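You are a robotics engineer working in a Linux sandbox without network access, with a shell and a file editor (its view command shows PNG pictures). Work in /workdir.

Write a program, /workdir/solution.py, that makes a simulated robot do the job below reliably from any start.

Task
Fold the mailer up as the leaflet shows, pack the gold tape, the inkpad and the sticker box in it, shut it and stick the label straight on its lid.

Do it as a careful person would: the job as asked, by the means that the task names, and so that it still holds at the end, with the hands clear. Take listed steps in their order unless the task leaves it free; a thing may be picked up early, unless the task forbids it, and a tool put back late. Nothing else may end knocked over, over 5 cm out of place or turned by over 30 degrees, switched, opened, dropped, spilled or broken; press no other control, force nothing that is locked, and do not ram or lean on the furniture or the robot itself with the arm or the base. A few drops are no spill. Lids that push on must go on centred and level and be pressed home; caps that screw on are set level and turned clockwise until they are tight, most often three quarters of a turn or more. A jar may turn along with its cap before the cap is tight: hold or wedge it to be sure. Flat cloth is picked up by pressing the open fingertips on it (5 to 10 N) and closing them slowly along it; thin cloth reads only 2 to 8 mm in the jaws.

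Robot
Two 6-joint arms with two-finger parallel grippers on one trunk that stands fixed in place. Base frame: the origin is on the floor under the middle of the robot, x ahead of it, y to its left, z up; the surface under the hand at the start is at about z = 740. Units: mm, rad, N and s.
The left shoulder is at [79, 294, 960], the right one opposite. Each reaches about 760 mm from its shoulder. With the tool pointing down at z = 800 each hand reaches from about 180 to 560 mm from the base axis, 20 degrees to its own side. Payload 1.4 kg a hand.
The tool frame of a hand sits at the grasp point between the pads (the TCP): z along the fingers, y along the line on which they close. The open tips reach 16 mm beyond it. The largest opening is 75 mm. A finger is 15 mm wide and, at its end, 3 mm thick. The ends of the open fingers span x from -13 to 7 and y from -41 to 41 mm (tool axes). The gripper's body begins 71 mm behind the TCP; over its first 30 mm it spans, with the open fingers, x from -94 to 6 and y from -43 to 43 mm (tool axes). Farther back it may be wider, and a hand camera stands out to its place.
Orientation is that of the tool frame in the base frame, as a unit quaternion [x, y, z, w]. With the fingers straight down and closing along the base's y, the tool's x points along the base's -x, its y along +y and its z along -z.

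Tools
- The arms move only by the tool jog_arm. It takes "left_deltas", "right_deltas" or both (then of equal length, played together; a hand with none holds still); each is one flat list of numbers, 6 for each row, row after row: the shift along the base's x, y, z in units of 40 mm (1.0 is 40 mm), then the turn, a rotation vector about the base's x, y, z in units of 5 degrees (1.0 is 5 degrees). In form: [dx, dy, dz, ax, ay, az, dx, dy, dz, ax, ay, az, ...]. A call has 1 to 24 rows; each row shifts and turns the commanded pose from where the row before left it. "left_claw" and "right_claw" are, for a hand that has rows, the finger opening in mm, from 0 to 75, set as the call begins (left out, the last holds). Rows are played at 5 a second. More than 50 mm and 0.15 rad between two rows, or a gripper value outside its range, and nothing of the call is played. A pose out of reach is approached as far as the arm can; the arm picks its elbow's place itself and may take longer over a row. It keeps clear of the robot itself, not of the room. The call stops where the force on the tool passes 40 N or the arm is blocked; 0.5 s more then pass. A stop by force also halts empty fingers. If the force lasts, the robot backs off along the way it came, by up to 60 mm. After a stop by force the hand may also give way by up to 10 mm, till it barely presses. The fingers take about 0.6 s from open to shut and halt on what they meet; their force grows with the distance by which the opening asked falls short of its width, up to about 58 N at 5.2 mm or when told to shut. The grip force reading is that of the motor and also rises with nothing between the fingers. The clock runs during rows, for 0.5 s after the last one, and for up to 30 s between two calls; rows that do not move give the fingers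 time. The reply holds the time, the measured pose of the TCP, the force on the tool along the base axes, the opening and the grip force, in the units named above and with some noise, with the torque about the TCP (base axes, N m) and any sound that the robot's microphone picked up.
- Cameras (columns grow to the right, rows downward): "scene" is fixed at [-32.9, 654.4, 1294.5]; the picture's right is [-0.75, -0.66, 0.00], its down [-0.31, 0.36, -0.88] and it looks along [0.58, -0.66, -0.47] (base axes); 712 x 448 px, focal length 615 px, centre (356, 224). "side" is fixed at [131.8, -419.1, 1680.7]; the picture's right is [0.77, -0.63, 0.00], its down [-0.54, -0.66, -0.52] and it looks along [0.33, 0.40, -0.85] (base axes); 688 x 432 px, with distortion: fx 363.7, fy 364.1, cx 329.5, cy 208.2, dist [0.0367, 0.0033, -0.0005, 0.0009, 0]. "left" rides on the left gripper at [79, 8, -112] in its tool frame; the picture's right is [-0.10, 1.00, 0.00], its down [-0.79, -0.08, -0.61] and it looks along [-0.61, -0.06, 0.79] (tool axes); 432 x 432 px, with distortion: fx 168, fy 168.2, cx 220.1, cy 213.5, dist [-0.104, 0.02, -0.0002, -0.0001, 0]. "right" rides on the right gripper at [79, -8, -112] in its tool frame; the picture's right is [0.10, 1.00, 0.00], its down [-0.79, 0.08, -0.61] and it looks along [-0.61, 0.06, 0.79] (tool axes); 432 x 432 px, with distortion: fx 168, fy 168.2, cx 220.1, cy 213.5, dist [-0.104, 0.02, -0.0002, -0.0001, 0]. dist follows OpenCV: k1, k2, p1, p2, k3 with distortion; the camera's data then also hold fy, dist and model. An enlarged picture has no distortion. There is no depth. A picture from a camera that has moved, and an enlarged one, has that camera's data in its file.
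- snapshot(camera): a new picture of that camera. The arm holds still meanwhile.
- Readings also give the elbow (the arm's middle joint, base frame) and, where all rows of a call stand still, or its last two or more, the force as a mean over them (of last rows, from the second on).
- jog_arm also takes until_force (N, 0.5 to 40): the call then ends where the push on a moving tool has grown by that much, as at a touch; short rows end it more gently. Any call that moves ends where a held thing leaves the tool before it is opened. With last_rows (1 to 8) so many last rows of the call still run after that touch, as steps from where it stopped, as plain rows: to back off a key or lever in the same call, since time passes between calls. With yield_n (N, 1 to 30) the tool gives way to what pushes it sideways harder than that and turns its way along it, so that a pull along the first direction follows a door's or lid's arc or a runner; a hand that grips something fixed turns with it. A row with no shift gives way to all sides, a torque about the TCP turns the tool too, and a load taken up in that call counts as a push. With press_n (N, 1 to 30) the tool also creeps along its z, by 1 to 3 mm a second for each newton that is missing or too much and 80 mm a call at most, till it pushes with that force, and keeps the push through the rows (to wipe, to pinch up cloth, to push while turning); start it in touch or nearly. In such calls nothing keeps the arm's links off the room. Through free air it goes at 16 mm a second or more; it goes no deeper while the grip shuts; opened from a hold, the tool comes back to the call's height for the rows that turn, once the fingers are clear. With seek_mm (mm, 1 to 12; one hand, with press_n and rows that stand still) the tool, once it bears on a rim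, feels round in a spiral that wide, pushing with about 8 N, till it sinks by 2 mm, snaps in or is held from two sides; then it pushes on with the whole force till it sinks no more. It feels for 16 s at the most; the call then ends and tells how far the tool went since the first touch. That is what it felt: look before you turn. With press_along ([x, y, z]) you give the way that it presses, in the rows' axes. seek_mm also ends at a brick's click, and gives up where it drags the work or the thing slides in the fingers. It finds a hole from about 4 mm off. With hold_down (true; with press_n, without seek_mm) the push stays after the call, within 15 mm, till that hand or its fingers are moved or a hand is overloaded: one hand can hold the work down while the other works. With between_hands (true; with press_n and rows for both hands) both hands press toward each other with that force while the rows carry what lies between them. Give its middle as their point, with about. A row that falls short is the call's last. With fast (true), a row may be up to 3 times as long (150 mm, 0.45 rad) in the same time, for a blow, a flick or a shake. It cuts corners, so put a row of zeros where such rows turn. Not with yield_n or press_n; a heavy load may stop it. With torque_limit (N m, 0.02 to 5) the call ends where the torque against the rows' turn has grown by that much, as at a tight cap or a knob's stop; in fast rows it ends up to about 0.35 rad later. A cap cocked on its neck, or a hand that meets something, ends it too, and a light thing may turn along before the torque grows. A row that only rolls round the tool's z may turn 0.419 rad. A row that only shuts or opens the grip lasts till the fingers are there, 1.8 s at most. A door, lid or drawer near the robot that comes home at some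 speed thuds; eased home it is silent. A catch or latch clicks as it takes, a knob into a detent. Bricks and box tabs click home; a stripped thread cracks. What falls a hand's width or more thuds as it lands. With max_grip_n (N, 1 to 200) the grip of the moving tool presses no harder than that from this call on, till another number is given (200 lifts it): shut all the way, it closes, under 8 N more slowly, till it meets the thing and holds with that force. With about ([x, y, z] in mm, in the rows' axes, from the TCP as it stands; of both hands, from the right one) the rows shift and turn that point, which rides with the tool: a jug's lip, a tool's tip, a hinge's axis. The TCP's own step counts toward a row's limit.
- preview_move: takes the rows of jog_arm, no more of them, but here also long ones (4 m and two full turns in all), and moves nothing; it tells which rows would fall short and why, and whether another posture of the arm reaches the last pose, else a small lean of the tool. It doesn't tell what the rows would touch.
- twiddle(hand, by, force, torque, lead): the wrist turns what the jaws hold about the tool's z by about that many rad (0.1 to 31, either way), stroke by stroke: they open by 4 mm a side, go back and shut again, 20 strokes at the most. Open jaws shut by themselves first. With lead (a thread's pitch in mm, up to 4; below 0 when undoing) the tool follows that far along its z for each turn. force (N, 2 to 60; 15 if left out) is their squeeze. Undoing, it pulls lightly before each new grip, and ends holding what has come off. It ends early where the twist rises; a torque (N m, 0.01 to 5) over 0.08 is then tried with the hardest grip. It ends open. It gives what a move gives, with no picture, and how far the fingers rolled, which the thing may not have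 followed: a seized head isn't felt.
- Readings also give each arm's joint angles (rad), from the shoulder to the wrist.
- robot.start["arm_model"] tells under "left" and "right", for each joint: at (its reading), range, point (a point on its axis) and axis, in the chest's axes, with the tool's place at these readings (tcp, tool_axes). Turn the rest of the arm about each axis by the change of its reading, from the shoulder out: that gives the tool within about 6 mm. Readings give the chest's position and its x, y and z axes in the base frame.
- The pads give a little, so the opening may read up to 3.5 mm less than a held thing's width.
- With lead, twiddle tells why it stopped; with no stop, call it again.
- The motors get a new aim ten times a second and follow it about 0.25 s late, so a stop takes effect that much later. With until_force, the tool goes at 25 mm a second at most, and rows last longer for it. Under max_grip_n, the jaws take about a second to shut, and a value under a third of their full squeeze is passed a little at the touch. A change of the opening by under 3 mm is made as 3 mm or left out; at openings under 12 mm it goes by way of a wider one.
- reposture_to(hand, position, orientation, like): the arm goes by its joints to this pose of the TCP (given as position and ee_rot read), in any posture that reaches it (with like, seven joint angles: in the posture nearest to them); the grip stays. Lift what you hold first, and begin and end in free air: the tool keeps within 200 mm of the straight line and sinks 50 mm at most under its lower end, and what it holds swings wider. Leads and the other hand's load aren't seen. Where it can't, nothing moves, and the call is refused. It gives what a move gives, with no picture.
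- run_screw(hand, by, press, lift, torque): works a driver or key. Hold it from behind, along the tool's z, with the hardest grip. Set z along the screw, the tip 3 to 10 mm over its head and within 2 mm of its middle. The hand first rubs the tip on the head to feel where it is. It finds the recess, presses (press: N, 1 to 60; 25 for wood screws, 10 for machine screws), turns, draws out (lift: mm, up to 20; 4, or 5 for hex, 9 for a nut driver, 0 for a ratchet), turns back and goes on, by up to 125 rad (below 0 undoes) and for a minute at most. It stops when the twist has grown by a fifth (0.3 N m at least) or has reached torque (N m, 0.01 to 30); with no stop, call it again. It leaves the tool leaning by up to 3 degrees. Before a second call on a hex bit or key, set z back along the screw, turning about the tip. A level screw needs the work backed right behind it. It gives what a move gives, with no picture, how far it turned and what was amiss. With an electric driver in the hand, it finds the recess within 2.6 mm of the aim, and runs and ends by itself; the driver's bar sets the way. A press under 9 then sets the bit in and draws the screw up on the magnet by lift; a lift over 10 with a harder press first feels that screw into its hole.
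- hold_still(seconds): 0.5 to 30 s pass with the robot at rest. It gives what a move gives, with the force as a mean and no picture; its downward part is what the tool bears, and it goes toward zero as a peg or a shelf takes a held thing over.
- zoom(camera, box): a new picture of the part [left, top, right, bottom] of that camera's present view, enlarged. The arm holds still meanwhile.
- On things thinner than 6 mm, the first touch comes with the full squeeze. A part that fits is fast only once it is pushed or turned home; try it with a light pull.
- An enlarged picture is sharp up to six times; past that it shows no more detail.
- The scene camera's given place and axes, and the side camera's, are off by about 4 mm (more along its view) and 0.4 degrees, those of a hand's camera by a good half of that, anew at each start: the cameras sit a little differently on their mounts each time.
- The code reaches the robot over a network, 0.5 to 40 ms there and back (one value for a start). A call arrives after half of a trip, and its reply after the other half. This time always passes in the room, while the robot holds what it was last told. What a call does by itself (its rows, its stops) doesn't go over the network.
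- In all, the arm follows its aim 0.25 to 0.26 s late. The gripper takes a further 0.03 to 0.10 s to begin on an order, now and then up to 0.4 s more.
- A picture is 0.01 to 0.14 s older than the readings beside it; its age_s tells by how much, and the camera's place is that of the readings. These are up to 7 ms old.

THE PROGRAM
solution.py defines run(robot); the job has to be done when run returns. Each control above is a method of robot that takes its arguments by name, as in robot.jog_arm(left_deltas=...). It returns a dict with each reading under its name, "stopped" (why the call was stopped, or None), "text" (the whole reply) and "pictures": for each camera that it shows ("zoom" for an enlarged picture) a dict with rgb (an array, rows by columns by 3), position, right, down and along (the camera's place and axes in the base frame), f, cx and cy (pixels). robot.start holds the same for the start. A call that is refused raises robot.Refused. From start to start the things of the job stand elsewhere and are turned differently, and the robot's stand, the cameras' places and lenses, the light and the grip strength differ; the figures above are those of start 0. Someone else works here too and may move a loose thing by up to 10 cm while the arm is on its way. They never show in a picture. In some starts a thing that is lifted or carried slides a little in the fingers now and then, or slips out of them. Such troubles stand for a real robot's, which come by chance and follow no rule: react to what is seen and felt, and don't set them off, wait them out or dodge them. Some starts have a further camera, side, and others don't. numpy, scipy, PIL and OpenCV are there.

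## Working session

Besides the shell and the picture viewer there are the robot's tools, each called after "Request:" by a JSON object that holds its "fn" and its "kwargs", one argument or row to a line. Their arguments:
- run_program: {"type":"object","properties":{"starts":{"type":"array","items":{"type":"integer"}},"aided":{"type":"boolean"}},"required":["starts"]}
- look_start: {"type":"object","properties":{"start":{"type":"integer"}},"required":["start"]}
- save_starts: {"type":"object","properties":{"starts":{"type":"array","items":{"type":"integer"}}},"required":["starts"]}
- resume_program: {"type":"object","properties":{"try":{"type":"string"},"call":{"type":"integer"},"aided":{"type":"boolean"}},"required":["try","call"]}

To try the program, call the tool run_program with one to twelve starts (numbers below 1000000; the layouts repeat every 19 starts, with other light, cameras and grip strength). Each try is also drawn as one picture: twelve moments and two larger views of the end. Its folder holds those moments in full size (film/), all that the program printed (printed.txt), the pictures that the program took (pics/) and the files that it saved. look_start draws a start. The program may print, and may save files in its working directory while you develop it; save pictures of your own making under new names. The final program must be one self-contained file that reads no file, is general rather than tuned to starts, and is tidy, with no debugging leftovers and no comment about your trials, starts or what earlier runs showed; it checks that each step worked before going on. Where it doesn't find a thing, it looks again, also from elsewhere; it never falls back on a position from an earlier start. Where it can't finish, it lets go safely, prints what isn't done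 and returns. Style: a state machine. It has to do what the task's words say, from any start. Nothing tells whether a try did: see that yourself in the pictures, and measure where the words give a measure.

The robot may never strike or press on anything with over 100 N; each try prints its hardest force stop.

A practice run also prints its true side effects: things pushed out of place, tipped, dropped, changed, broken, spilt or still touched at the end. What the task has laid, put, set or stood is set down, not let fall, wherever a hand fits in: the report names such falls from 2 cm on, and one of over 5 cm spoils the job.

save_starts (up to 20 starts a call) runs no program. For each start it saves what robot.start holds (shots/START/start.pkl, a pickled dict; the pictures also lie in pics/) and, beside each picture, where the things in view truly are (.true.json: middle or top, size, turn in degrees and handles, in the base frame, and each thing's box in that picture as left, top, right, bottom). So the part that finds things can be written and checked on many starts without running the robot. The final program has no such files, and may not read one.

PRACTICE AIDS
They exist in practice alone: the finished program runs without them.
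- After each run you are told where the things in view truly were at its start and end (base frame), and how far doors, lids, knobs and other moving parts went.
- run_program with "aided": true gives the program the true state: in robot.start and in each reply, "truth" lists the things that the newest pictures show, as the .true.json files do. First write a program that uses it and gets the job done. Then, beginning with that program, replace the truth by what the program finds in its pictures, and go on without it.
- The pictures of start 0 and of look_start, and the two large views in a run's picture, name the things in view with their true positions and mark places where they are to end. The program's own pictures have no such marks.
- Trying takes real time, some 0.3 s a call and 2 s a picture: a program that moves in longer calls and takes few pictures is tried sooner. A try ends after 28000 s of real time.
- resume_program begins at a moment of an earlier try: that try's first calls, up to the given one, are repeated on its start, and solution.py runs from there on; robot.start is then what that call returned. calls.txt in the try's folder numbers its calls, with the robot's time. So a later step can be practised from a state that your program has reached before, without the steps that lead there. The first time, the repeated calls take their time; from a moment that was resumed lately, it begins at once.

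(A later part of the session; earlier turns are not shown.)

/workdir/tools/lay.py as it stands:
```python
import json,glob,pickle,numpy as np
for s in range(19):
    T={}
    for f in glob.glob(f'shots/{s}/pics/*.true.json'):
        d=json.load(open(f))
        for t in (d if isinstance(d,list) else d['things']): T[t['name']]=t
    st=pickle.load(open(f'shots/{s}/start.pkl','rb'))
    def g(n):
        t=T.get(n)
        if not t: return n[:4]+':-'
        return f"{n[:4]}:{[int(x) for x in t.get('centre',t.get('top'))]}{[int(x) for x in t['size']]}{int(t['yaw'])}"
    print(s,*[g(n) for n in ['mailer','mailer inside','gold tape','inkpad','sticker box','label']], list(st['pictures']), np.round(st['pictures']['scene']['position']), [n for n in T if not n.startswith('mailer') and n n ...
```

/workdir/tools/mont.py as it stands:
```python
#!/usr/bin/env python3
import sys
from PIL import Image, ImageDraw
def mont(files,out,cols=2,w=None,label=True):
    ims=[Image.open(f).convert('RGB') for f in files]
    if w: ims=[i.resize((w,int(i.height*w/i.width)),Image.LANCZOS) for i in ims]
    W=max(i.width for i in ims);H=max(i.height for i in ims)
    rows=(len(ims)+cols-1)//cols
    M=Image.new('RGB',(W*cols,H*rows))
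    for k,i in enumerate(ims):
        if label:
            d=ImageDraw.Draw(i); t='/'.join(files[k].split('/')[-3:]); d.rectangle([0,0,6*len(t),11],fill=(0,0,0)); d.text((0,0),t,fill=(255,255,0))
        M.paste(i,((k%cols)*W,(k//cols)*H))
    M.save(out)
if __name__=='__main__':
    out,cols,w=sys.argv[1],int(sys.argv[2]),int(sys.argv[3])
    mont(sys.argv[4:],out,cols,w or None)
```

View /tmp/m.png

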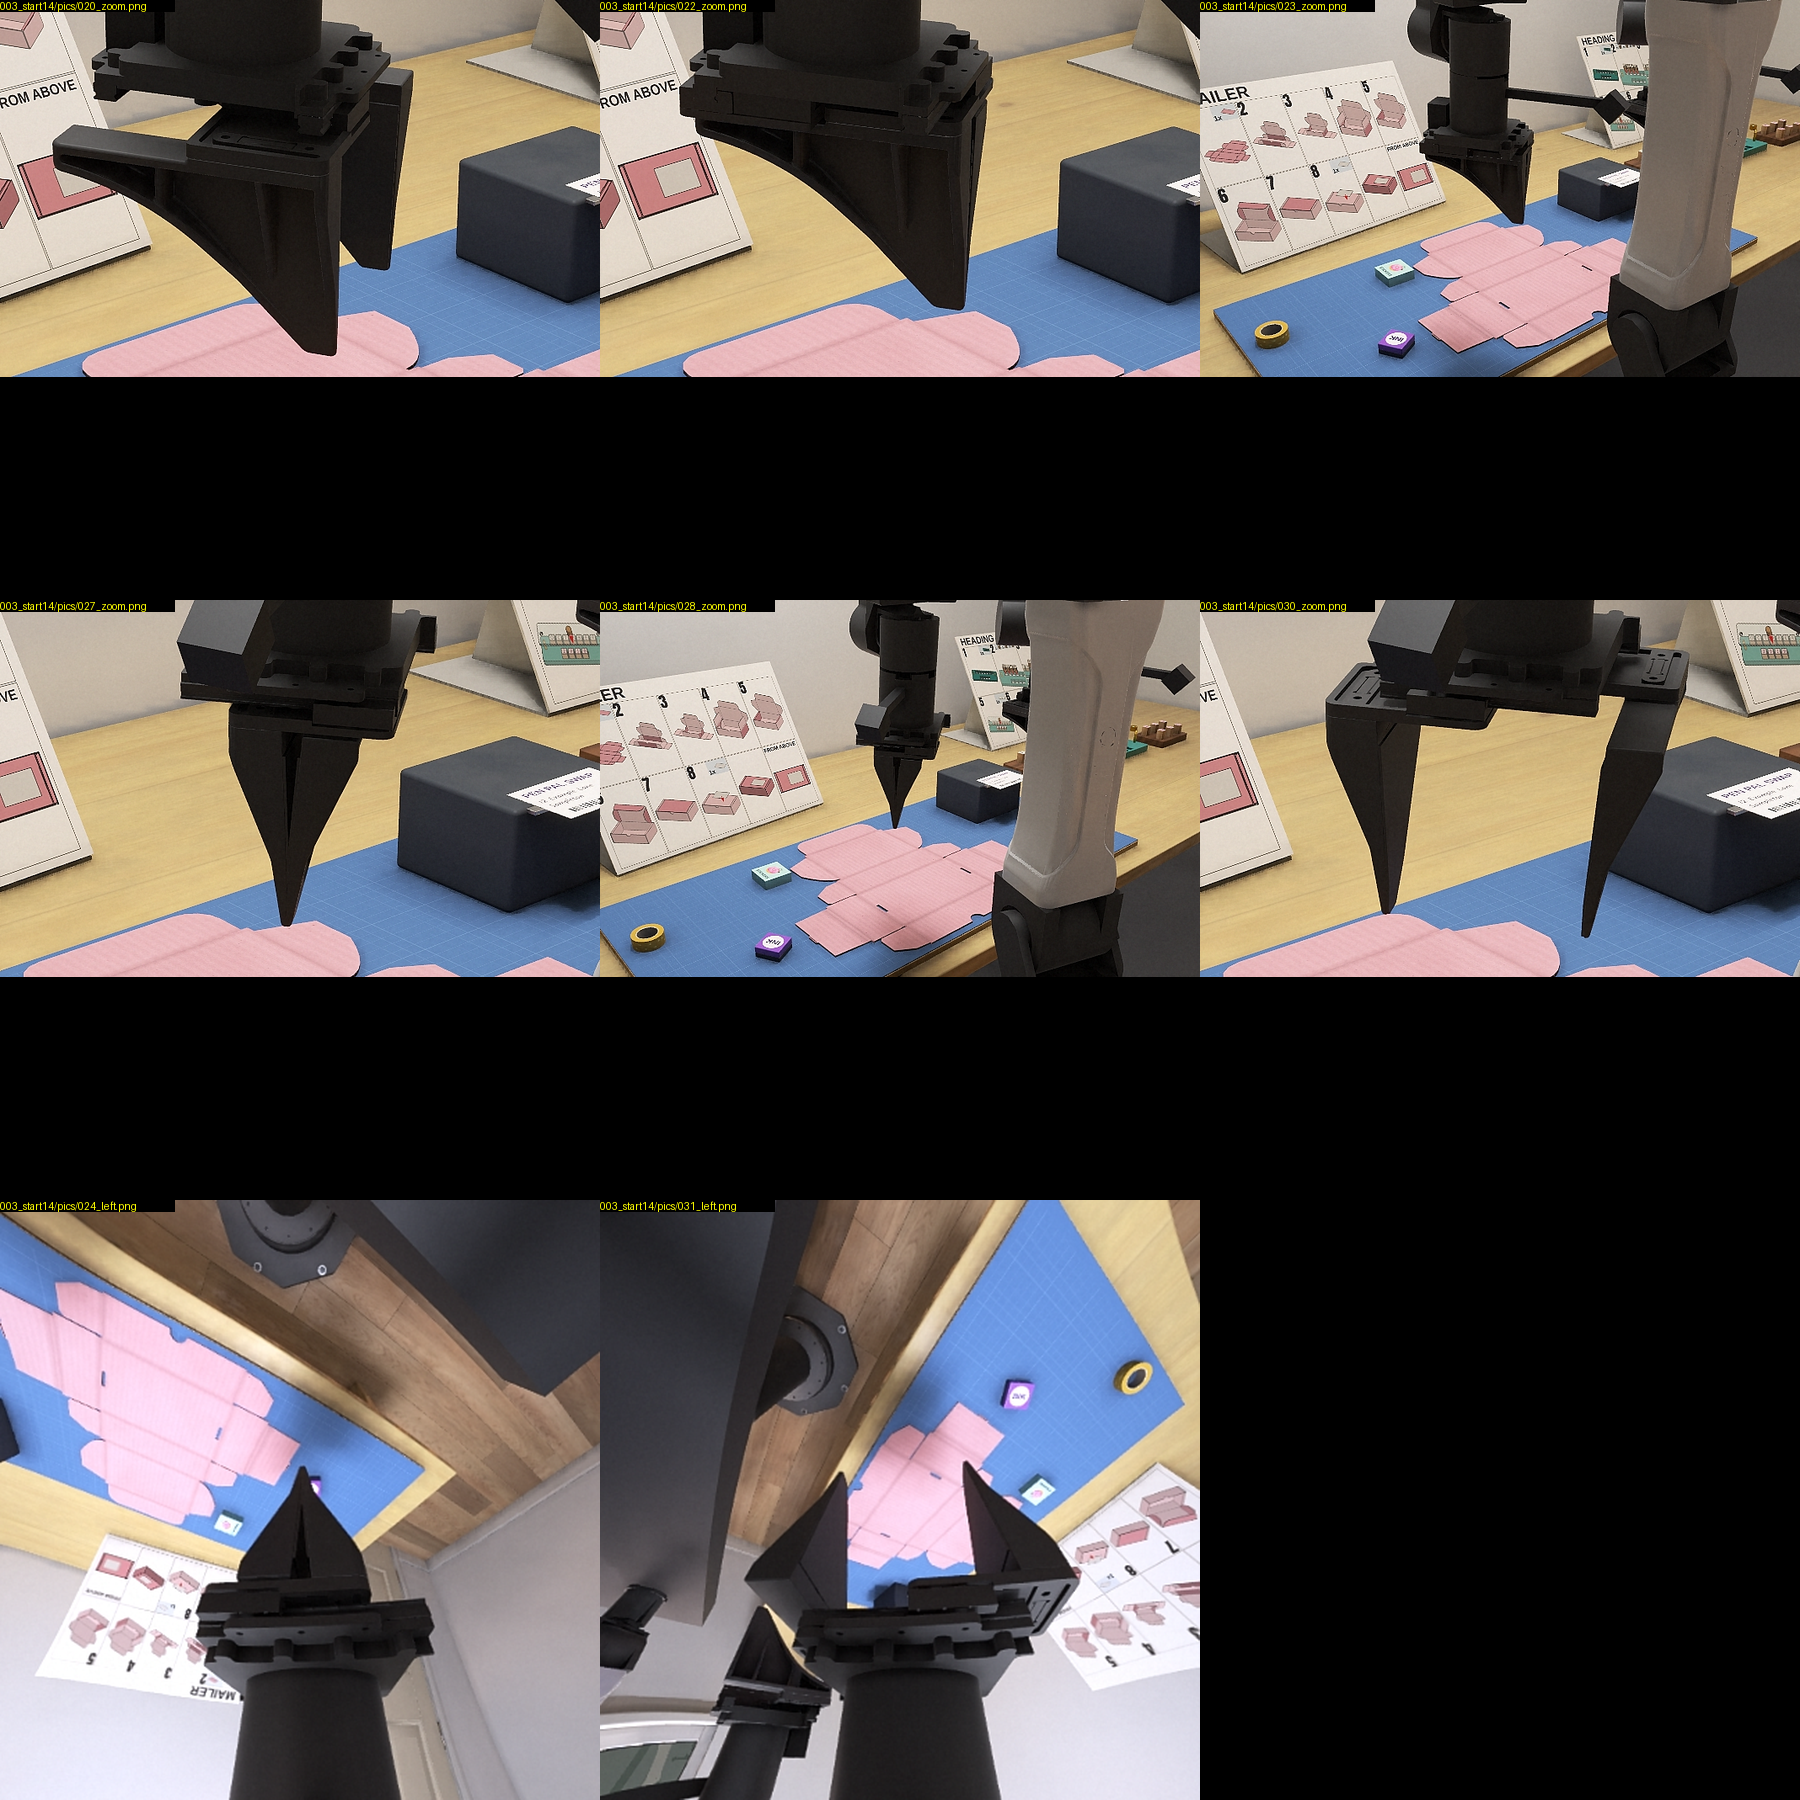

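```bash
cd /workdir; mkdir -p src exp
cat > exp/kin.py <<'EOF'
import numpy as np, time, pickle
from scipy.spatial.transform import Rotation as Rot
JI=[0,1,3,4,5,6]
def rv(v):
    v=np.asarray(v,float);a=np.sqrt(v@v)
    if a<1e-12: return np.eye(3)
    x,y,z=v/a;K=np.array([[0,-z,y],[z,0,-x],[-y,x,0]])
    return np.eye(3)+np.sin(a)*K+(1-np.cos(a))*K@K
def lg(R): return Rot.from_matrix(R).as_rotvec()
class Kin:
    def __init__(s,m):
        s.at=np.array(m['at'])[JI];s.pt=np.array(m['point'])[JI]+[0,0,960];s.ax=np.array(m['axis'])[JI];s.ax/=np.linalg.norm(s.ax,axis=1)[:,None]
        s.rng=np.array(m['range'])[JI];s.p=np.array(m['tcp'])+[0,0,960];s.R=Rot.from_matrix(np.array(m['tool_axes']).T).as_matrix()
    def fk(s,q,jac=False):
        R=np.eye(3);t=np.zeros(3);A=[];P=[]
        for i in range(6):
            A.append(R@s.ax[i]);P.append(R@s.pt[i]+t)
            Ri=rv(s.ax[i]*(q[i]-s.at[i]));t=t+R@(s.pt[i]-Ri@s.pt[i]);R=R@Ri
        p=R@s.p+t;R=R@s.R
        if not jac:return p,R
        A=np.array(A);P=np.array(P)
        return p,R,np.vstack([np.cross(A,p-P).T,A.T]),P
    def ik(s,p,R,q):
        q=np.array(q,float)
        for i in range(50):
            p0,R0,J,_=s.fk(q,True);e=np.r_[p-p0,lg(R@R0.T)]
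            d=np.linalg.solve(J,e);d*=min(1,0.3/max(1e-9,abs(d).max()));q+=d
            if abs(d).max()<1e-7:break
        return q
EOF
cat exp/kin.py > solution.py; cat >> solution.py <<'EOF'
def run(robot):
    r=robot.start;H=['left','right']
    K={h:Kin(r['arm_model'][h]) for h in H}
    for h in H:
        p,R=K[h].fk(K[h].at)
    tgt={'left':[330,300,930],'right':[330,-330,980]}
    R0=np.diag([-1.,1,-1])
    qc={}
    for h in H:
        r=robot.reposture_to(hand=h,position=tgt[h],orientation=[0,1,0,0]); qc[h]=K[h].ik(np.array(tgt[h]),R0,K[h].at)
    print(r['text'])
    q0={h:qc[h].copy() for h in H}
    log=[]
    def go(qn,n,hold=0):
        kw={}
        for h in H:
            rows=[];p,R=K[h].fk(qc[h])
            for k in range(1,n+1):
                p1,R1=K[h].fk(qc[h]+(qn[h]-qc[h])*k/n);rows+=list((p1-p)/40)+list(np.degrees(lg(R1@R.T))/5);p,R=p1,R1
            kw[h+'_deltas']=rows+[0]*6*hold;qc[h]=qn[h].copy()
        t=time.time();r=robot.jog_arm(**kw)
        log.append(dict(n=n,hold=hold,rt=time.time()-t,qc={h:qc[h].copy() for h in H},r={k:v for k,v in r.items() if k not in('pictures',)}))
    go(q0,5)
    rng=np.random.default_rng(0)
    for j in range(6):
        for sg,m in ((1,8),(-1,12),(1,4)):
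            for k in range(m):
                e=np.zeros(6);e[j]=sg*(0.006 if j<3 else 0.012)
                go({h:qc[h]+e for h in H},1,2)
    for k in range(30):
        go({h:q0[h]+rng.uniform(-1,1,6)*[.15,.1,.1,.2,.3,.4] for h in H},int(rng.choice([7,14])))
        go(qc,1);go(qc,4)
    pickle.dump((robot.start['arm_model'],log),open('log.pkl','wb'))
EOF
```

```text
(no output)
```

Request:
{"fn": "run_program", "kwargs": {
  "starts": [14]
}}

```text
start 14: the program ran to its end; ended at 319 s after 237 calls; force stops 0; side effects: none; picture: runs/004_start14/film.png
truly, at the start (base frame, mm): mailer middle [430.0, 93.0, 753.0], turned -89.0 degrees; gold tape middle [555.0, 457.0, 760.0], turned 120.0 degrees; mailer inside top [434.0, 93.0, 755.0], turned -89.0 degrees; inkpad middle [437.0, 343.0, 760.0], turned 31.0 degrees; sticker box middle [598.0, 255.0, 760.0], turned 179.0 degrees; label middle [539.0, -195.0, 827.0], turned -89.0 degrees; mailer right front ear middle [356.0, -18.0, 753.0], turned to -0.0 degrees (shut 90.0, open 0.0); mailer left front ear middle [352.0, 201.0, 753.0], turned to -0.0 degrees (shut 90.0, open 0.0); mailer front wall middle [353.0, 91.0, 753.0], turned to 0.0 degrees (shut 90.0, open 0.0); mailer right outer wall middle [432.0, -24.0, 753.0], turned to 0.0 degrees (shut 90.0, open 0.0); mailer right wall top middle [432.0, -52.0, 753.0], turned to -0.0 degrees (shut 90.0, open 0.0); mailer left inner wall middle [426.0, 266.0, 753.0], turned to -0.0 degrees (shut 90.0, open 0.0); mailer left wall top middle [427.0, 238.0, 753.0], turned to -0.0 degrees (shut 90.0, open 0.0); mailer right inner wall middle [433.0, -80.0, 753.0], turned to -0.0 degrees (shut 90.0, open 0.0); mailer left outer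 wall middle [427.0, 209.0, 753.0], turned to 0.0 degrees (shut 90.0, open 0.0); mailer right back ear middle [507.0, -15.0, 753.0], turned to 0.0 degrees (shut 90.0, open 0.0)
truly, at the end (base frame, mm): mailer middle [430.0, 93.0, 753.0], turned -89.0 degrees; gold tape middle [555.0, 457.0, 760.0], turned 120.0 degrees; mailer inside top [434.0, 93.0, 755.0], turned -89.0 degrees; inkpad middle [437.0, 343.0, 760.0], turned 31.0 degrees; sticker box middle [598.0, 255.0, 760.0], turned 179.0 degrees; label middle [539.0, -195.0, 827.0], turned -89.0 degrees; mailer left front ear middle [352.0, 201.0, 753.0], turned to -0.0 degrees (shut 90.0, open 0.0); mailer left inner wall middle [426.0, 266.0, 753.0], turned to -0.0 degrees (shut 90.0, open 0.0); mailer left wall top middle [427.0, 238.0, 753.0], turned to -0.0 degrees (shut 90.0, open 0.0); mailer left outer wall middle [427.0, 209.0, 753.0], turned to 0.0 degrees (shut 90.0, open 0.0); mailer left back ear middle [503.0, 204.0, 753.0], turned to 0.0 degrees (shut 90.0, open 0.0); mailer front wall middle [353.0, 91.0, 753.0], turned to 0.0 degrees (shut 90.0, open 0.0); mailer back wall middle [507.0, 94.0, 753.0], turned to -0.0 degrees (shut 90.0, open 0.0); blue project board middle [503.0, 94.0, 746.0], turned -89.0 degrees; mailer left lid wing middle [581.0, 194.0, 753.0], turned to 0.0 degrees (shut 90.0, open 0.0); letter b peg middle [628.0, -463.0, 764.0], turned -180.0 degrees
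truly, parts that move: mailer right front ear turns from 90 (shut) to 0 (open) degrees: -0 at the start, -0 to -0 on the way, -0 at the end; mailer left front ear turns from 90 (shut) to 0 (open) degrees: -0 at the start, -0 to -0 on the way, -0 at the end; mailer front wall turns from 90 (shut) to 0 (open) degrees: 0 at the start, 0 to 0 on the way, 0 at the end; mailer right outer wall turns from 90 (shut) to 0 (open) degrees: 0 at the start, 0 to 0 on the way, 0 at the end; mailer right wall top turns from 90 (shut) to 0 (open) degrees: -0 at the start, -0 to -0 on the way, -0 at the end; mailer left inner wall turns from 90 (shut) to 0 (open) degrees: -0 at the start, -0 to -0 on the way, -0 at the end; mailer left wall top turns from 90 (shut) to 0 (open) degrees: -0 at the start, -0 to -0 on the way, -0 at the end; mailer right inner wall turns from 90 (shut) to 0 (open) degrees: -0 at the start, -0 to -0 on the way, -0 at the end
time: 2.2
left_position: [330.9, 299.7, 933.0]
left_ee_rot: [-0.004, 1.0, 0.004, 0.002]
left_wrist_force: [1.4, -0.3, 0.6]
left_ft_torque: [-0.02, 0.03, 0.01]
left_grip_width: 75.0
left_grasp_force: 0.1
left_joint angles: [0.003, 0.176, 0.0, 1.82, 1.141, 1.58, 0.014]
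left_elbow: [126.0, 300.0, 1220.2]
right_position: [336.4, -327.8, 977.7]
right_ee_rot: [0.023, 1.0, -0.003, 0.0]
right_wrist_force: [1.5, -0.2, 0.5]
right_ft_torque: [-0.02, 0.0, -0.02]
right_grip_width: 75.0
right_grasp_force: 0.1
right_joint angles: [-0.089, 0.188, 0.0, 1.627, 1.325, 1.578, -0.044]
right_elbow: [129.0, -306.0, 1219.0]
chest position: [0.0, -0.2, 959.9]
chest axes: [[1.0, -0.0001, 0.0], [0.0001, 1.0, 0.0], [0.0, 0.0, 1.0]]
```

```bash
cd /workdir; python3 -c "import matplotlib; print(matplotlib.__version__)"; cat > exp/an1.py <<'EOF'
import sys; sys.path.insert(0,'exp')
from kin import *
np.set_printoptions(precision=1,suppress=True,linewidth=200)
am,log=pickle.load(open('runs/004_start14/log.pkl','rb'))
print('rt',{(l['n'],l['hold']):round(l['rt'],2) for l in log})
for h in ['left','right']:
    K=Kin(am[h])
    Q=np.array([np.array(l['r'][h+'_joint angles'])[JI] for l in log]);C=np.array([l['qc'][h] for l in log])
    E=np.array([K.fk(q)[0]-l['r'][h+'_position'] for q,l in zip(Q,log)]);print('fk err',E.mean(0),E.std(0))
    T=np.array([K.fk(q,True)[2].T@np.r_[np.array(l['r'][h+'_wrist_force'])/1000,l['r'][h+'_ft_torque']] for q,l in zip(Q,log)])
    D=(C-Q)
    for j in range(6):
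        print(j,'kp',np.polyfit(D[:,j],T[:,j],1).round(2).tolist(),(D[1+24*j:25+24*j,j]*1000).round().astype(int))
    for k in range(145,145+3*9,3):
        print(log[k]['n'],(np.sign(C[k]-Q[k-1])).astype(int),*[(D[k+i]*1000*np.sign(C[k]-Q[k-1])).round().astype(int) for i in range(3)])
EOF
python3 exp/an1.py
```

```text
rt {(5, 0): 0.71, (1, 2): 0.58, (7, 0): 0.96, (1, 0): 0.35, (4, 0): 0.6, (14, 0): 1.56}
fk err [-0.1 -0.  -0. ] [0.2 0.2 0.2]
0 kp [-14.69, -0.02] [ -1   3   8   7   7   6   7   4   0  -4  -7 -11 -10 -11  -6  -7  -8  -7  -2  -7  -1   0   6   5]
1 kp [-4.0, -0.01] [  8  14  18  17  16  20  18  13   7   1  -3  -9 -15 -21 -25 -24 -18 -24 -23 -19 -13  -7  -1   3]
2 kp [-31.06, -0.04] [  8  14  13  14  13  13  14  13   7   1  -5  -9 -15 -14 -18 -16 -15 -21 -18 -13  -7  -1   5  11]
3 kp [0.93, -0.02] [  7   7   7  15  13   9  11  13   2  -8 -15 -11 -14  -9 -14 -12  -6 -13 -11  -6   6   9  11  14]
4 kp [-1.02, 0.01] [  7  14  12  12  11  11  13  11   0 -10 -11 -11 -13  -9 -10 -12 -10 -12 -13 -13  -1   8  13  11]
5 kp [-2.2, -0.0] [  7  12  13  10  13  13  16  12   0 -10 -13 -11  -9 -14 -12 -10 -12 -10 -15 -13  -1   9  18  12]
7 [ 1 -1 -1 -1  1  1] [ 8 22 19 18 22 23] [ 8 22 17 15 15 12] [ 6 22 17 15 12 12]
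14 [-1  1  1  1 -1 -1] [ 9 18 10 16 13 24] [ 6 16 10  9  6 10] [ 6 16 10  9  6 10]
14 [ 1  1  1 -1  1  1] [ 7 19  9  9 12 18] [ 5 19  9  8  8 15] [ 5 19  7  8  8 15]
14 [ 1 -1 -1 -1 -1 -1] [ 3 24 16 13 12 17] [ 3 24 16 13  7 10] [ 3 24 16 13  7 10]
14 [-1 -1  1 -1 -1 -1] [ 3 24 16 14 12  9] [ 1 24 14 13  8  6] [ 1 24 14 13  8  6]
7 [-1 -1 -1  1  1  1] [ 7 11 20 13 23 19] [ 7 11 20 11 10 14] [ 7 11 18 11 10 14]
14 [-1  1  1  1 -1  1] [ 7 12 17 14 17 19] [ 7 12 15 11 12 14] [ 7 12 15 11 12 14]
14 [-1  1  1  1 -1  1] [ 8 16  0 11 20 12] [ 8 15  0  9 13 12] [ 8 15  0  9 13 12]
14 [ 1 -1 -1 -1  1 -1] [ 8 23 18  4 14 16] [ 8 23 17  4 12 13] [ 8 23 17  4 12 13]
fk err [-0.1  0.1  0.1] [0.2 0.2 0.2]
0 kp [-15.91, 0.02] [  2   6  10  11  12  11  12  11   5   0  -2  -6  -5  -8  -5  -6 -10  -8  -8  -9  -3   1   4  10]
1 kp [0.45, -0.01] [-12  -8  -2   4  10  16  22  16  10   4  -2  -8 -14 -18 -24 -22 -28 -23 -17 -23 -17 -11  -5   1]
2 kp [-34.18, -0.04] [ 11  17  16  15  10  13  17  18  12   6   0  -6 -12 -17 -23 -20 -22 -21 -22 -19 -13  -7  -1   5]
3 kp [-3.36, -0.09] [ 10  12  10  10   9  14  14  12  -1 -10 -11 -13  -8 -18 -16 -14 -14 -12 -12 -20  -6   6  12   9]
4 kp [-1.42, 0.01] [  7  17  17  19  18  16  18  18   7  -3 -11 -18 -14 -16 -12 -14 -15 -17 -13 -16  -4   4  16  16]
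5 kp [-1.79, -0.0] [  8  13  13  12  12   8  10  13   1  -9 -12 -10 -12 -10 -13  -9 -14 -11 -14  -9   2  12   8  10]
7 [ 1  1  1  1  1 -1] [ 9 16 10 17 23 25] [ 9 13 10  8 20 10] [ 9 13 10  8 20 10]
14 [-1 -1 -1 -1 -1  1] [11 21 18 19 15 20] [ 9 21 16 17 13 11] [ 9 21 16 17 13 11]
14 [-1  1  1 -1 -1 -1] [10  1 15 13 21 14] [10  1 15 11 20 14] [10  1 15 11 20 14]
14 [-1  1 -1  1 -1  1] [ 8 16 19  9 19 14] [ 8 16 17  9 18 12] [ 8 16 17  9 18 12]
14 [ 1 -1 -1 -1  1 -1] [ 5  1 16 15 17 21] [ 5  1 16  8 17 11] [ 5  1 14  8 17 11]
7 [-1 -1  1  1  1  1] [ 8 25 16 13 27 17] [ 8 25 16  7 15  6] [ 8 25 15  7 15  6]
14 [ 1 -1 -1 -1 -1  1] [ 7 24 13  1 18 13] [ 7 24 13  1 16  9] [ 7 24 12  1 16  9]
14 [ 1  1 -1  1  1  1] [ 9 19 20 16 21 13] [ 7 19 20 13 20  8] [ 7 19 20 13 20  8]
14 [-1  1 -1 -1 -1 -1] [ 8 12 21 10 16 19] [ 8 12 21  8 12 10] [ 8 12 19  8 12 10]Traceback (most recent call last):
  File "<string>", line 1, in <module>
    import matplotlib; print(matplotlib.__version__)
    ^^^^^^^^^^^^^^^^^
ModuleNotFoundError: No module named 'matplotlib'
```

```bash
cd /workdir
cat exp/kin.py > solution.py; cat >> solution.py <<'EOF'
def run(robot):
    r=robot.start;H=['left','right']
    K={h:Kin(r['arm_model'][h]) for h in H}
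    R0=np.diag([-1.,1,-1])
    qc={h:K[h].at.copy() for h in H}
    log=[]
    def go(h,p,R):
        qn=K[h].ik(np.array(p,float),R,qc[h])
        if (qn<K[h].rng[:,0]+.05).any() or (qn>K[h].rng[:,1]-.05).any() or np.linalg.norm(K[h].fk(qn)[0]-p)>1: return None
        p0,R0_=K[h].fk(qc[h])
        n=int(max(np.linalg.norm(p0-p)/30,np.linalg.norm(lg(R@R0_.T))/.1,abs(qn-qc[h]).max()/.1))+1
        rows=[];p,R=p0,R0_
        for k in range(1,n+1):
            p1,R1=K[h].fk(qc[h]+(qn-qc[h])*k/n);rows+=list((p1-p)/40)+list(np.degrees(lg(R1@R.T))/5);p,R=p1,R1
        rows+=[0]*18
        for i in range(0,len(rows),144): r=robot.jog_arm(**{h+'_deltas':rows[i:i+144],h+'_claw':0})
        if r['stopped']:print(r['stopped'])
        qc[h]=qn
        return r
    def snap(h,r,box=None):
        s=robot.snapshot(camera=h) if box is None else robot.zoom(camera=h,box=box)
        log.append(dict(h=h,qc=qc.get(h),r=r,s=s,box=box))
    park={'left':[250,420,980],'right':[250,-420,980]}
    for h in H: r=go(h,park[h],R0)
    snap('scene',r);snap('side',r)
    r=go('left',[520,130,960],rv([0,-.35,0])@R0);snap('left',r)
    for b in ([100,40,340,280],[100,60,220,180],[210,60,330,180],[100,150,220,270],[210,150,330,270]): snap('left',r,b)
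    rng=np.random.default_rng(0)
    for h in H:
        sg=1 if h=='left' else -1
        k=0
        while k<32:
            yaw=rng.uniform(-1.7,1.0)*sg
            R=rv(np.r_[rng.uniform(-.6,.6,2),0])@rv([0,0,yaw])@R0
            p=np.array([rng.uniform(340,520),93+rng.uniform(-130,130),rng.uniform(830,900)])
            r=go(h,p,R)
            if r: snap(h,r);k+=1
        go(h,[380,93,980],R0);go(h,park[h],R0)
    pickle.dump((robot.start['arm_model'],log),open('log.pkl','wb'))
EOF
```

```text
(no output)
```

Request:
{"fn": "run_program", "kwargs": {
  "starts": [14],
  "aided": true
}}

```text
start 14: the program ran to its end; ended at 251 s after 145 calls; force stops 0; side effects: none; picture: runs/005_start14/film.png
truly, at the start (base frame, mm): mailer middle [430.0, 93.0, 753.0], turned -89.0 degrees; gold tape middle [555.0, 457.0, 760.0], turned 120.0 degrees; mailer inside top [434.0, 93.0, 755.0], turned -89.0 degrees; inkpad middle [437.0, 343.0, 760.0], turned 31.0 degrees; sticker box middle [598.0, 255.0, 760.0], turned 179.0 degrees; label middle [539.0, -195.0, 827.0], turned -89.0 degrees; mailer right front ear middle [356.0, -18.0, 753.0], turned to -0.0 degrees (shut 90.0, open 0.0); mailer left front ear middle [352.0, 201.0, 753.0], turned to -0.0 degrees (shut 90.0, open 0.0); mailer front wall middle [353.0, 91.0, 753.0], turned to 0.0 degrees (shut 90.0, open 0.0); mailer right outer wall middle [432.0, -24.0, 753.0], turned to 0.0 degrees (shut 90.0, open 0.0); mailer right wall top middle [432.0, -52.0, 753.0], turned to -0.0 degrees (shut 90.0, open 0.0); mailer left inner wall middle [426.0, 266.0, 753.0], turned to -0.0 degrees (shut 90.0, open 0.0); mailer left wall top middle [427.0, 238.0, 753.0], turned to -0.0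 degrees (shut 90.0, open 0.0); mailer right inner wall middle [433.0, -80.0, 753.0], turned to -0.0 degrees (shut 90.0, open 0.0); mailer left outer wall middle [427.0, 209.0, 753.0], turned to 0.0 degrees (shut 90.0, open 0.0); mailer right back ear middle [507.0, -15.0, 753.0], turned to 0.0 degrees (shut 90.0, open 0.0)
truly, at the end (base frame, mm): mailer middle [430.0, 93.0, 753.0], turned -89.0 degrees; gold tape middle [555.0, 457.0, 760.0], turned 120.0 degrees; mailer inside top [434.0, 93.0, 755.0], turned -89.0 degrees; inkpad middle [437.0, 343.0, 760.0], turned 31.0 degrees; sticker box middle [598.0, 255.0, 760.0], turned 179.0 degrees; label middle [539.0, -195.0, 827.0], turned -89.0 degrees; mailer left inner wall middle [426.0, 266.0, 753.0], turned to -0.0 degrees (shut 90.0, open 0.0); mailer left front ear middle [352.0, 201.0, 753.0], turned to -0.0 degrees (shut 90.0, open 0.0); mailer left wall top middle [427.0, 238.0, 753.0], turned to -0.0 degrees (shut 90.0, open 0.0); mailer left outer wall middle [427.0, 209.0, 753.0], turned to 0.0 degrees (shut 90.0, open 0.0); mailer left back ear middle [503.0, 204.0, 753.0], turned to 0.0 degrees (shut 90.0, open 0.0); mailer front wall middle [353.0, 91.0, 753.0], turned to 0.0 degrees (shut 90.0, open 0.0); letter b peg middle [628.0, -463.0, 764.0], turned -180.0 degrees; letter o peg middle [628.0, -505.0, 764.0], turned -90.0 degrees; letter m peg middle [628.0, -547.0, 764.0], turned -90.0 degrees; mailer right inner wall middle [433.0, -80.0, 753.0], turned to -0.0 degrees (shut 90.0, open 0.0)
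truly, parts that move: mailer right front ear turns from 90 (shut) to 0 (open) degrees: -0 at the start, -0 to -0 on the way, -0 at the end; mailer left front ear turns from 90 (shut) to 0 (open) degrees: -0 at the start, -0 to -0 on the way, -0 at the end; mailer front wall turns from 90 (shut) to 0 (open) degrees: 0 at the start, 0 to 0 on the way, 0 at the end; mailer right outer wall turns from 90 (shut) to 0 (open) degrees: 0 at the start, 0 to 0 on the way, 0 at the end; mailer right wall top turns from 90 (shut) to 0 (open) degrees: -0 at the start, -0 to -0 on the way, -0 at the end; mailer left inner wall turns from 90 (shut) to 0 (open) degrees: -0 at the start, -0 to -0 on the way, -0 at the end; mailer left wall top turns from 90 (shut) to 0 (open) degrees: -0 at the start, -0 to -0 on the way, -0 at the end; mailer right inner wall turns from 90 (shut) to 0 (open) degrees: -0 at the start, -0 to -0 on the way, -0 at the end
```

```bash
cd /workdir; cat > exp/rect.py <<'EOF'
import sys; sys.path.insert(0,'exp')
from kin import *
import cv2
am,log=pickle.load(open('runs/005_start14/log.pkl','rb'))
ims=[list(l['s']['pictures'].values())[0]['rgb'] for l in log[2:8]]
print([ (list(l['s']['pictures'].values())[0]['f']) for l in log[2:8]], list(log[2]['s']), [t['name'] for t in log[2]['s']['truth']], [t['name'] for t in log[2]['r'].get('truth',[])])
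print([t['name'] for t in log[1]['s']['truth']])
cv2.imwrite('/tmp/m.png',np.vstack([np.hstack(ims[:3]),np.hstack(ims[3:])])[:,:,::-1])
EOF
python3 exp/rect.py
```

```text
[168.0, 263.2, 516.4, 519.5, 564.5, 570.7] ['stopped', 'text', 'taken', 'truth', 'pictures'] ['mailer', 'gold tape', 'mailer inside', 'inkpad', 'sticker box', 'label', 'mailer back wall', 'blue project board', 'mailer left back ear', 'mailer lid', 'mailer left lid wing', 'mailer left outer wall', 'mailer left wall top', 'mailer right back ear', 'mailer tuck flap', 'mailer right lid wing'] ['mailer', 'gold tape', 'mailer inside', 'inkpad', 'sticker box', 'label', 'mailer back wall', 'blue project board', 'mailer left back ear', 'mailer lid', 'mailer left lid wing', 'mailer left outer wall', 'mailer left wall top', 'mailer right back ear', 'mailer tuck flap', 'mailer right lid wing']
['mailer', 'gold tape', 'mailer inside', 'inkpad', 'sticker box', 'label', 'mailer left inner wall', 'mailer left front ear', 'mailer left wall top', 'mailer left outer wall', 'mailer left back ear', 'mailer front wall', 'letter b peg', 'letter o peg', 'mailer right inner wall']
```

View /tmp/m.png

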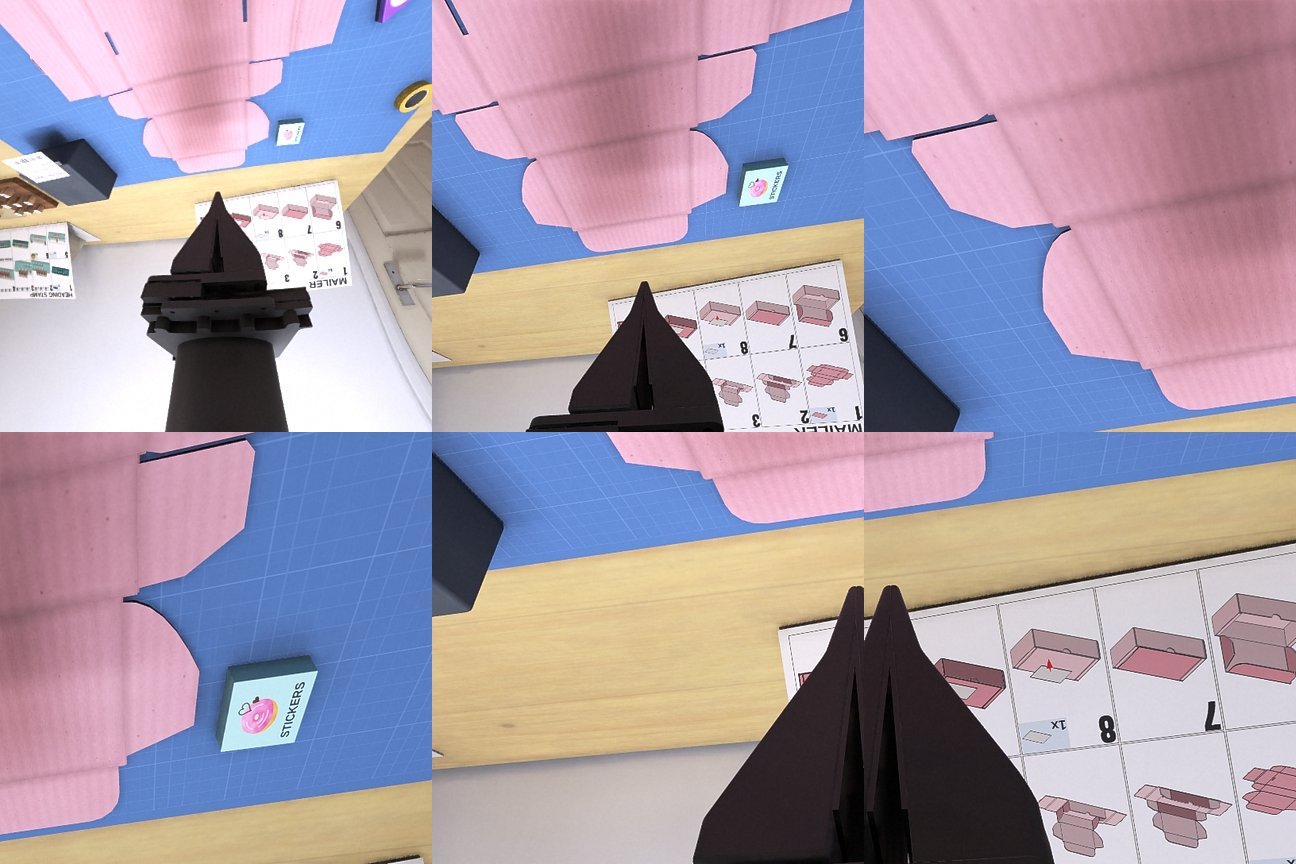

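```bash
cd /workdir; cat > exp/rect.py <<'EOF'
import json,cv2,numpy as np
def rect(f,c,yaw,x0,x1,y0,y1,S,z=755):
    p=json.load(open(f+'.json'));im=cv2.imread(f+'.png')
    X,Y=np.meshgrid(np.arange(x0,x1,1/S),np.arange(y1,y0,-1/S))
    a=np.radians(yaw+90)
    P=np.stack([c[0]+X*np.cos(a)-Y*np.sin(a),c[1]+X*np.sin(a)+Y*np.cos(a),0*X+z],-1)-p['position']
    Z=P@p['along'];u=p['cx']+p['f']*(P@p['right'])/Z;v=p['cy']+p['f']*(P@p['down'])/Z
    o=cv2.remap(im,u.astype('f4'),v.astype('f4'),cv2.INTER_CUBIC)
    return o,X,Y
f='runs/002_start0/pics/010_zoom'
from scipy.optimize import minimize
def sym(v):
    o,X,Y=rect(f,[474,-51+v[0]],-84+v[1],-120,260,-210,210.001,1)
    m=np.clip((o[...,2].astype(float)-o[...,0])/30,-1,1)
    return ((m-m[::-1])**2).sum()
r=minimize(sym,[1,.1],method='Nelder-Mead',options=dict(initial_simplex=[[0,0],[3,0],[0,.5]]));print(r.x)
S=4.5
o,X,Y=rect(f,[474,-51+r.x[0]],-84+r.x[1],-120,260,-215,10,S)
o=np.clip(o*1.5,0,255).astype('u1');g=o.copy()
for x in range(-120,260,10):
    cv2.line(g,(int((x+120)*S),0),(int((x+120)*S),2000),(255,255,255),1)
    if x%20==0:cv2.putText(o,str(x),(int((x+120)*S),12),0,.45,(0,255,255),1)
for y in range(-210,10,10):
    cv2.line(g,(0,int((10-y)*S)),(3000,int((10-y)*S)),(255,255,255),1)
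    if y%20==0:cv2.putText(o,str(y),(0,int((10-y)*S)),0,.45,(0,255,255),1)
cv2.imwrite('/tmp/m.png',cv2.addWeighted(o,.8,g,.2,0))
EOF
python3 exp/rect.py
```

```text
[-3.75912596 -0.8034878 ]
```

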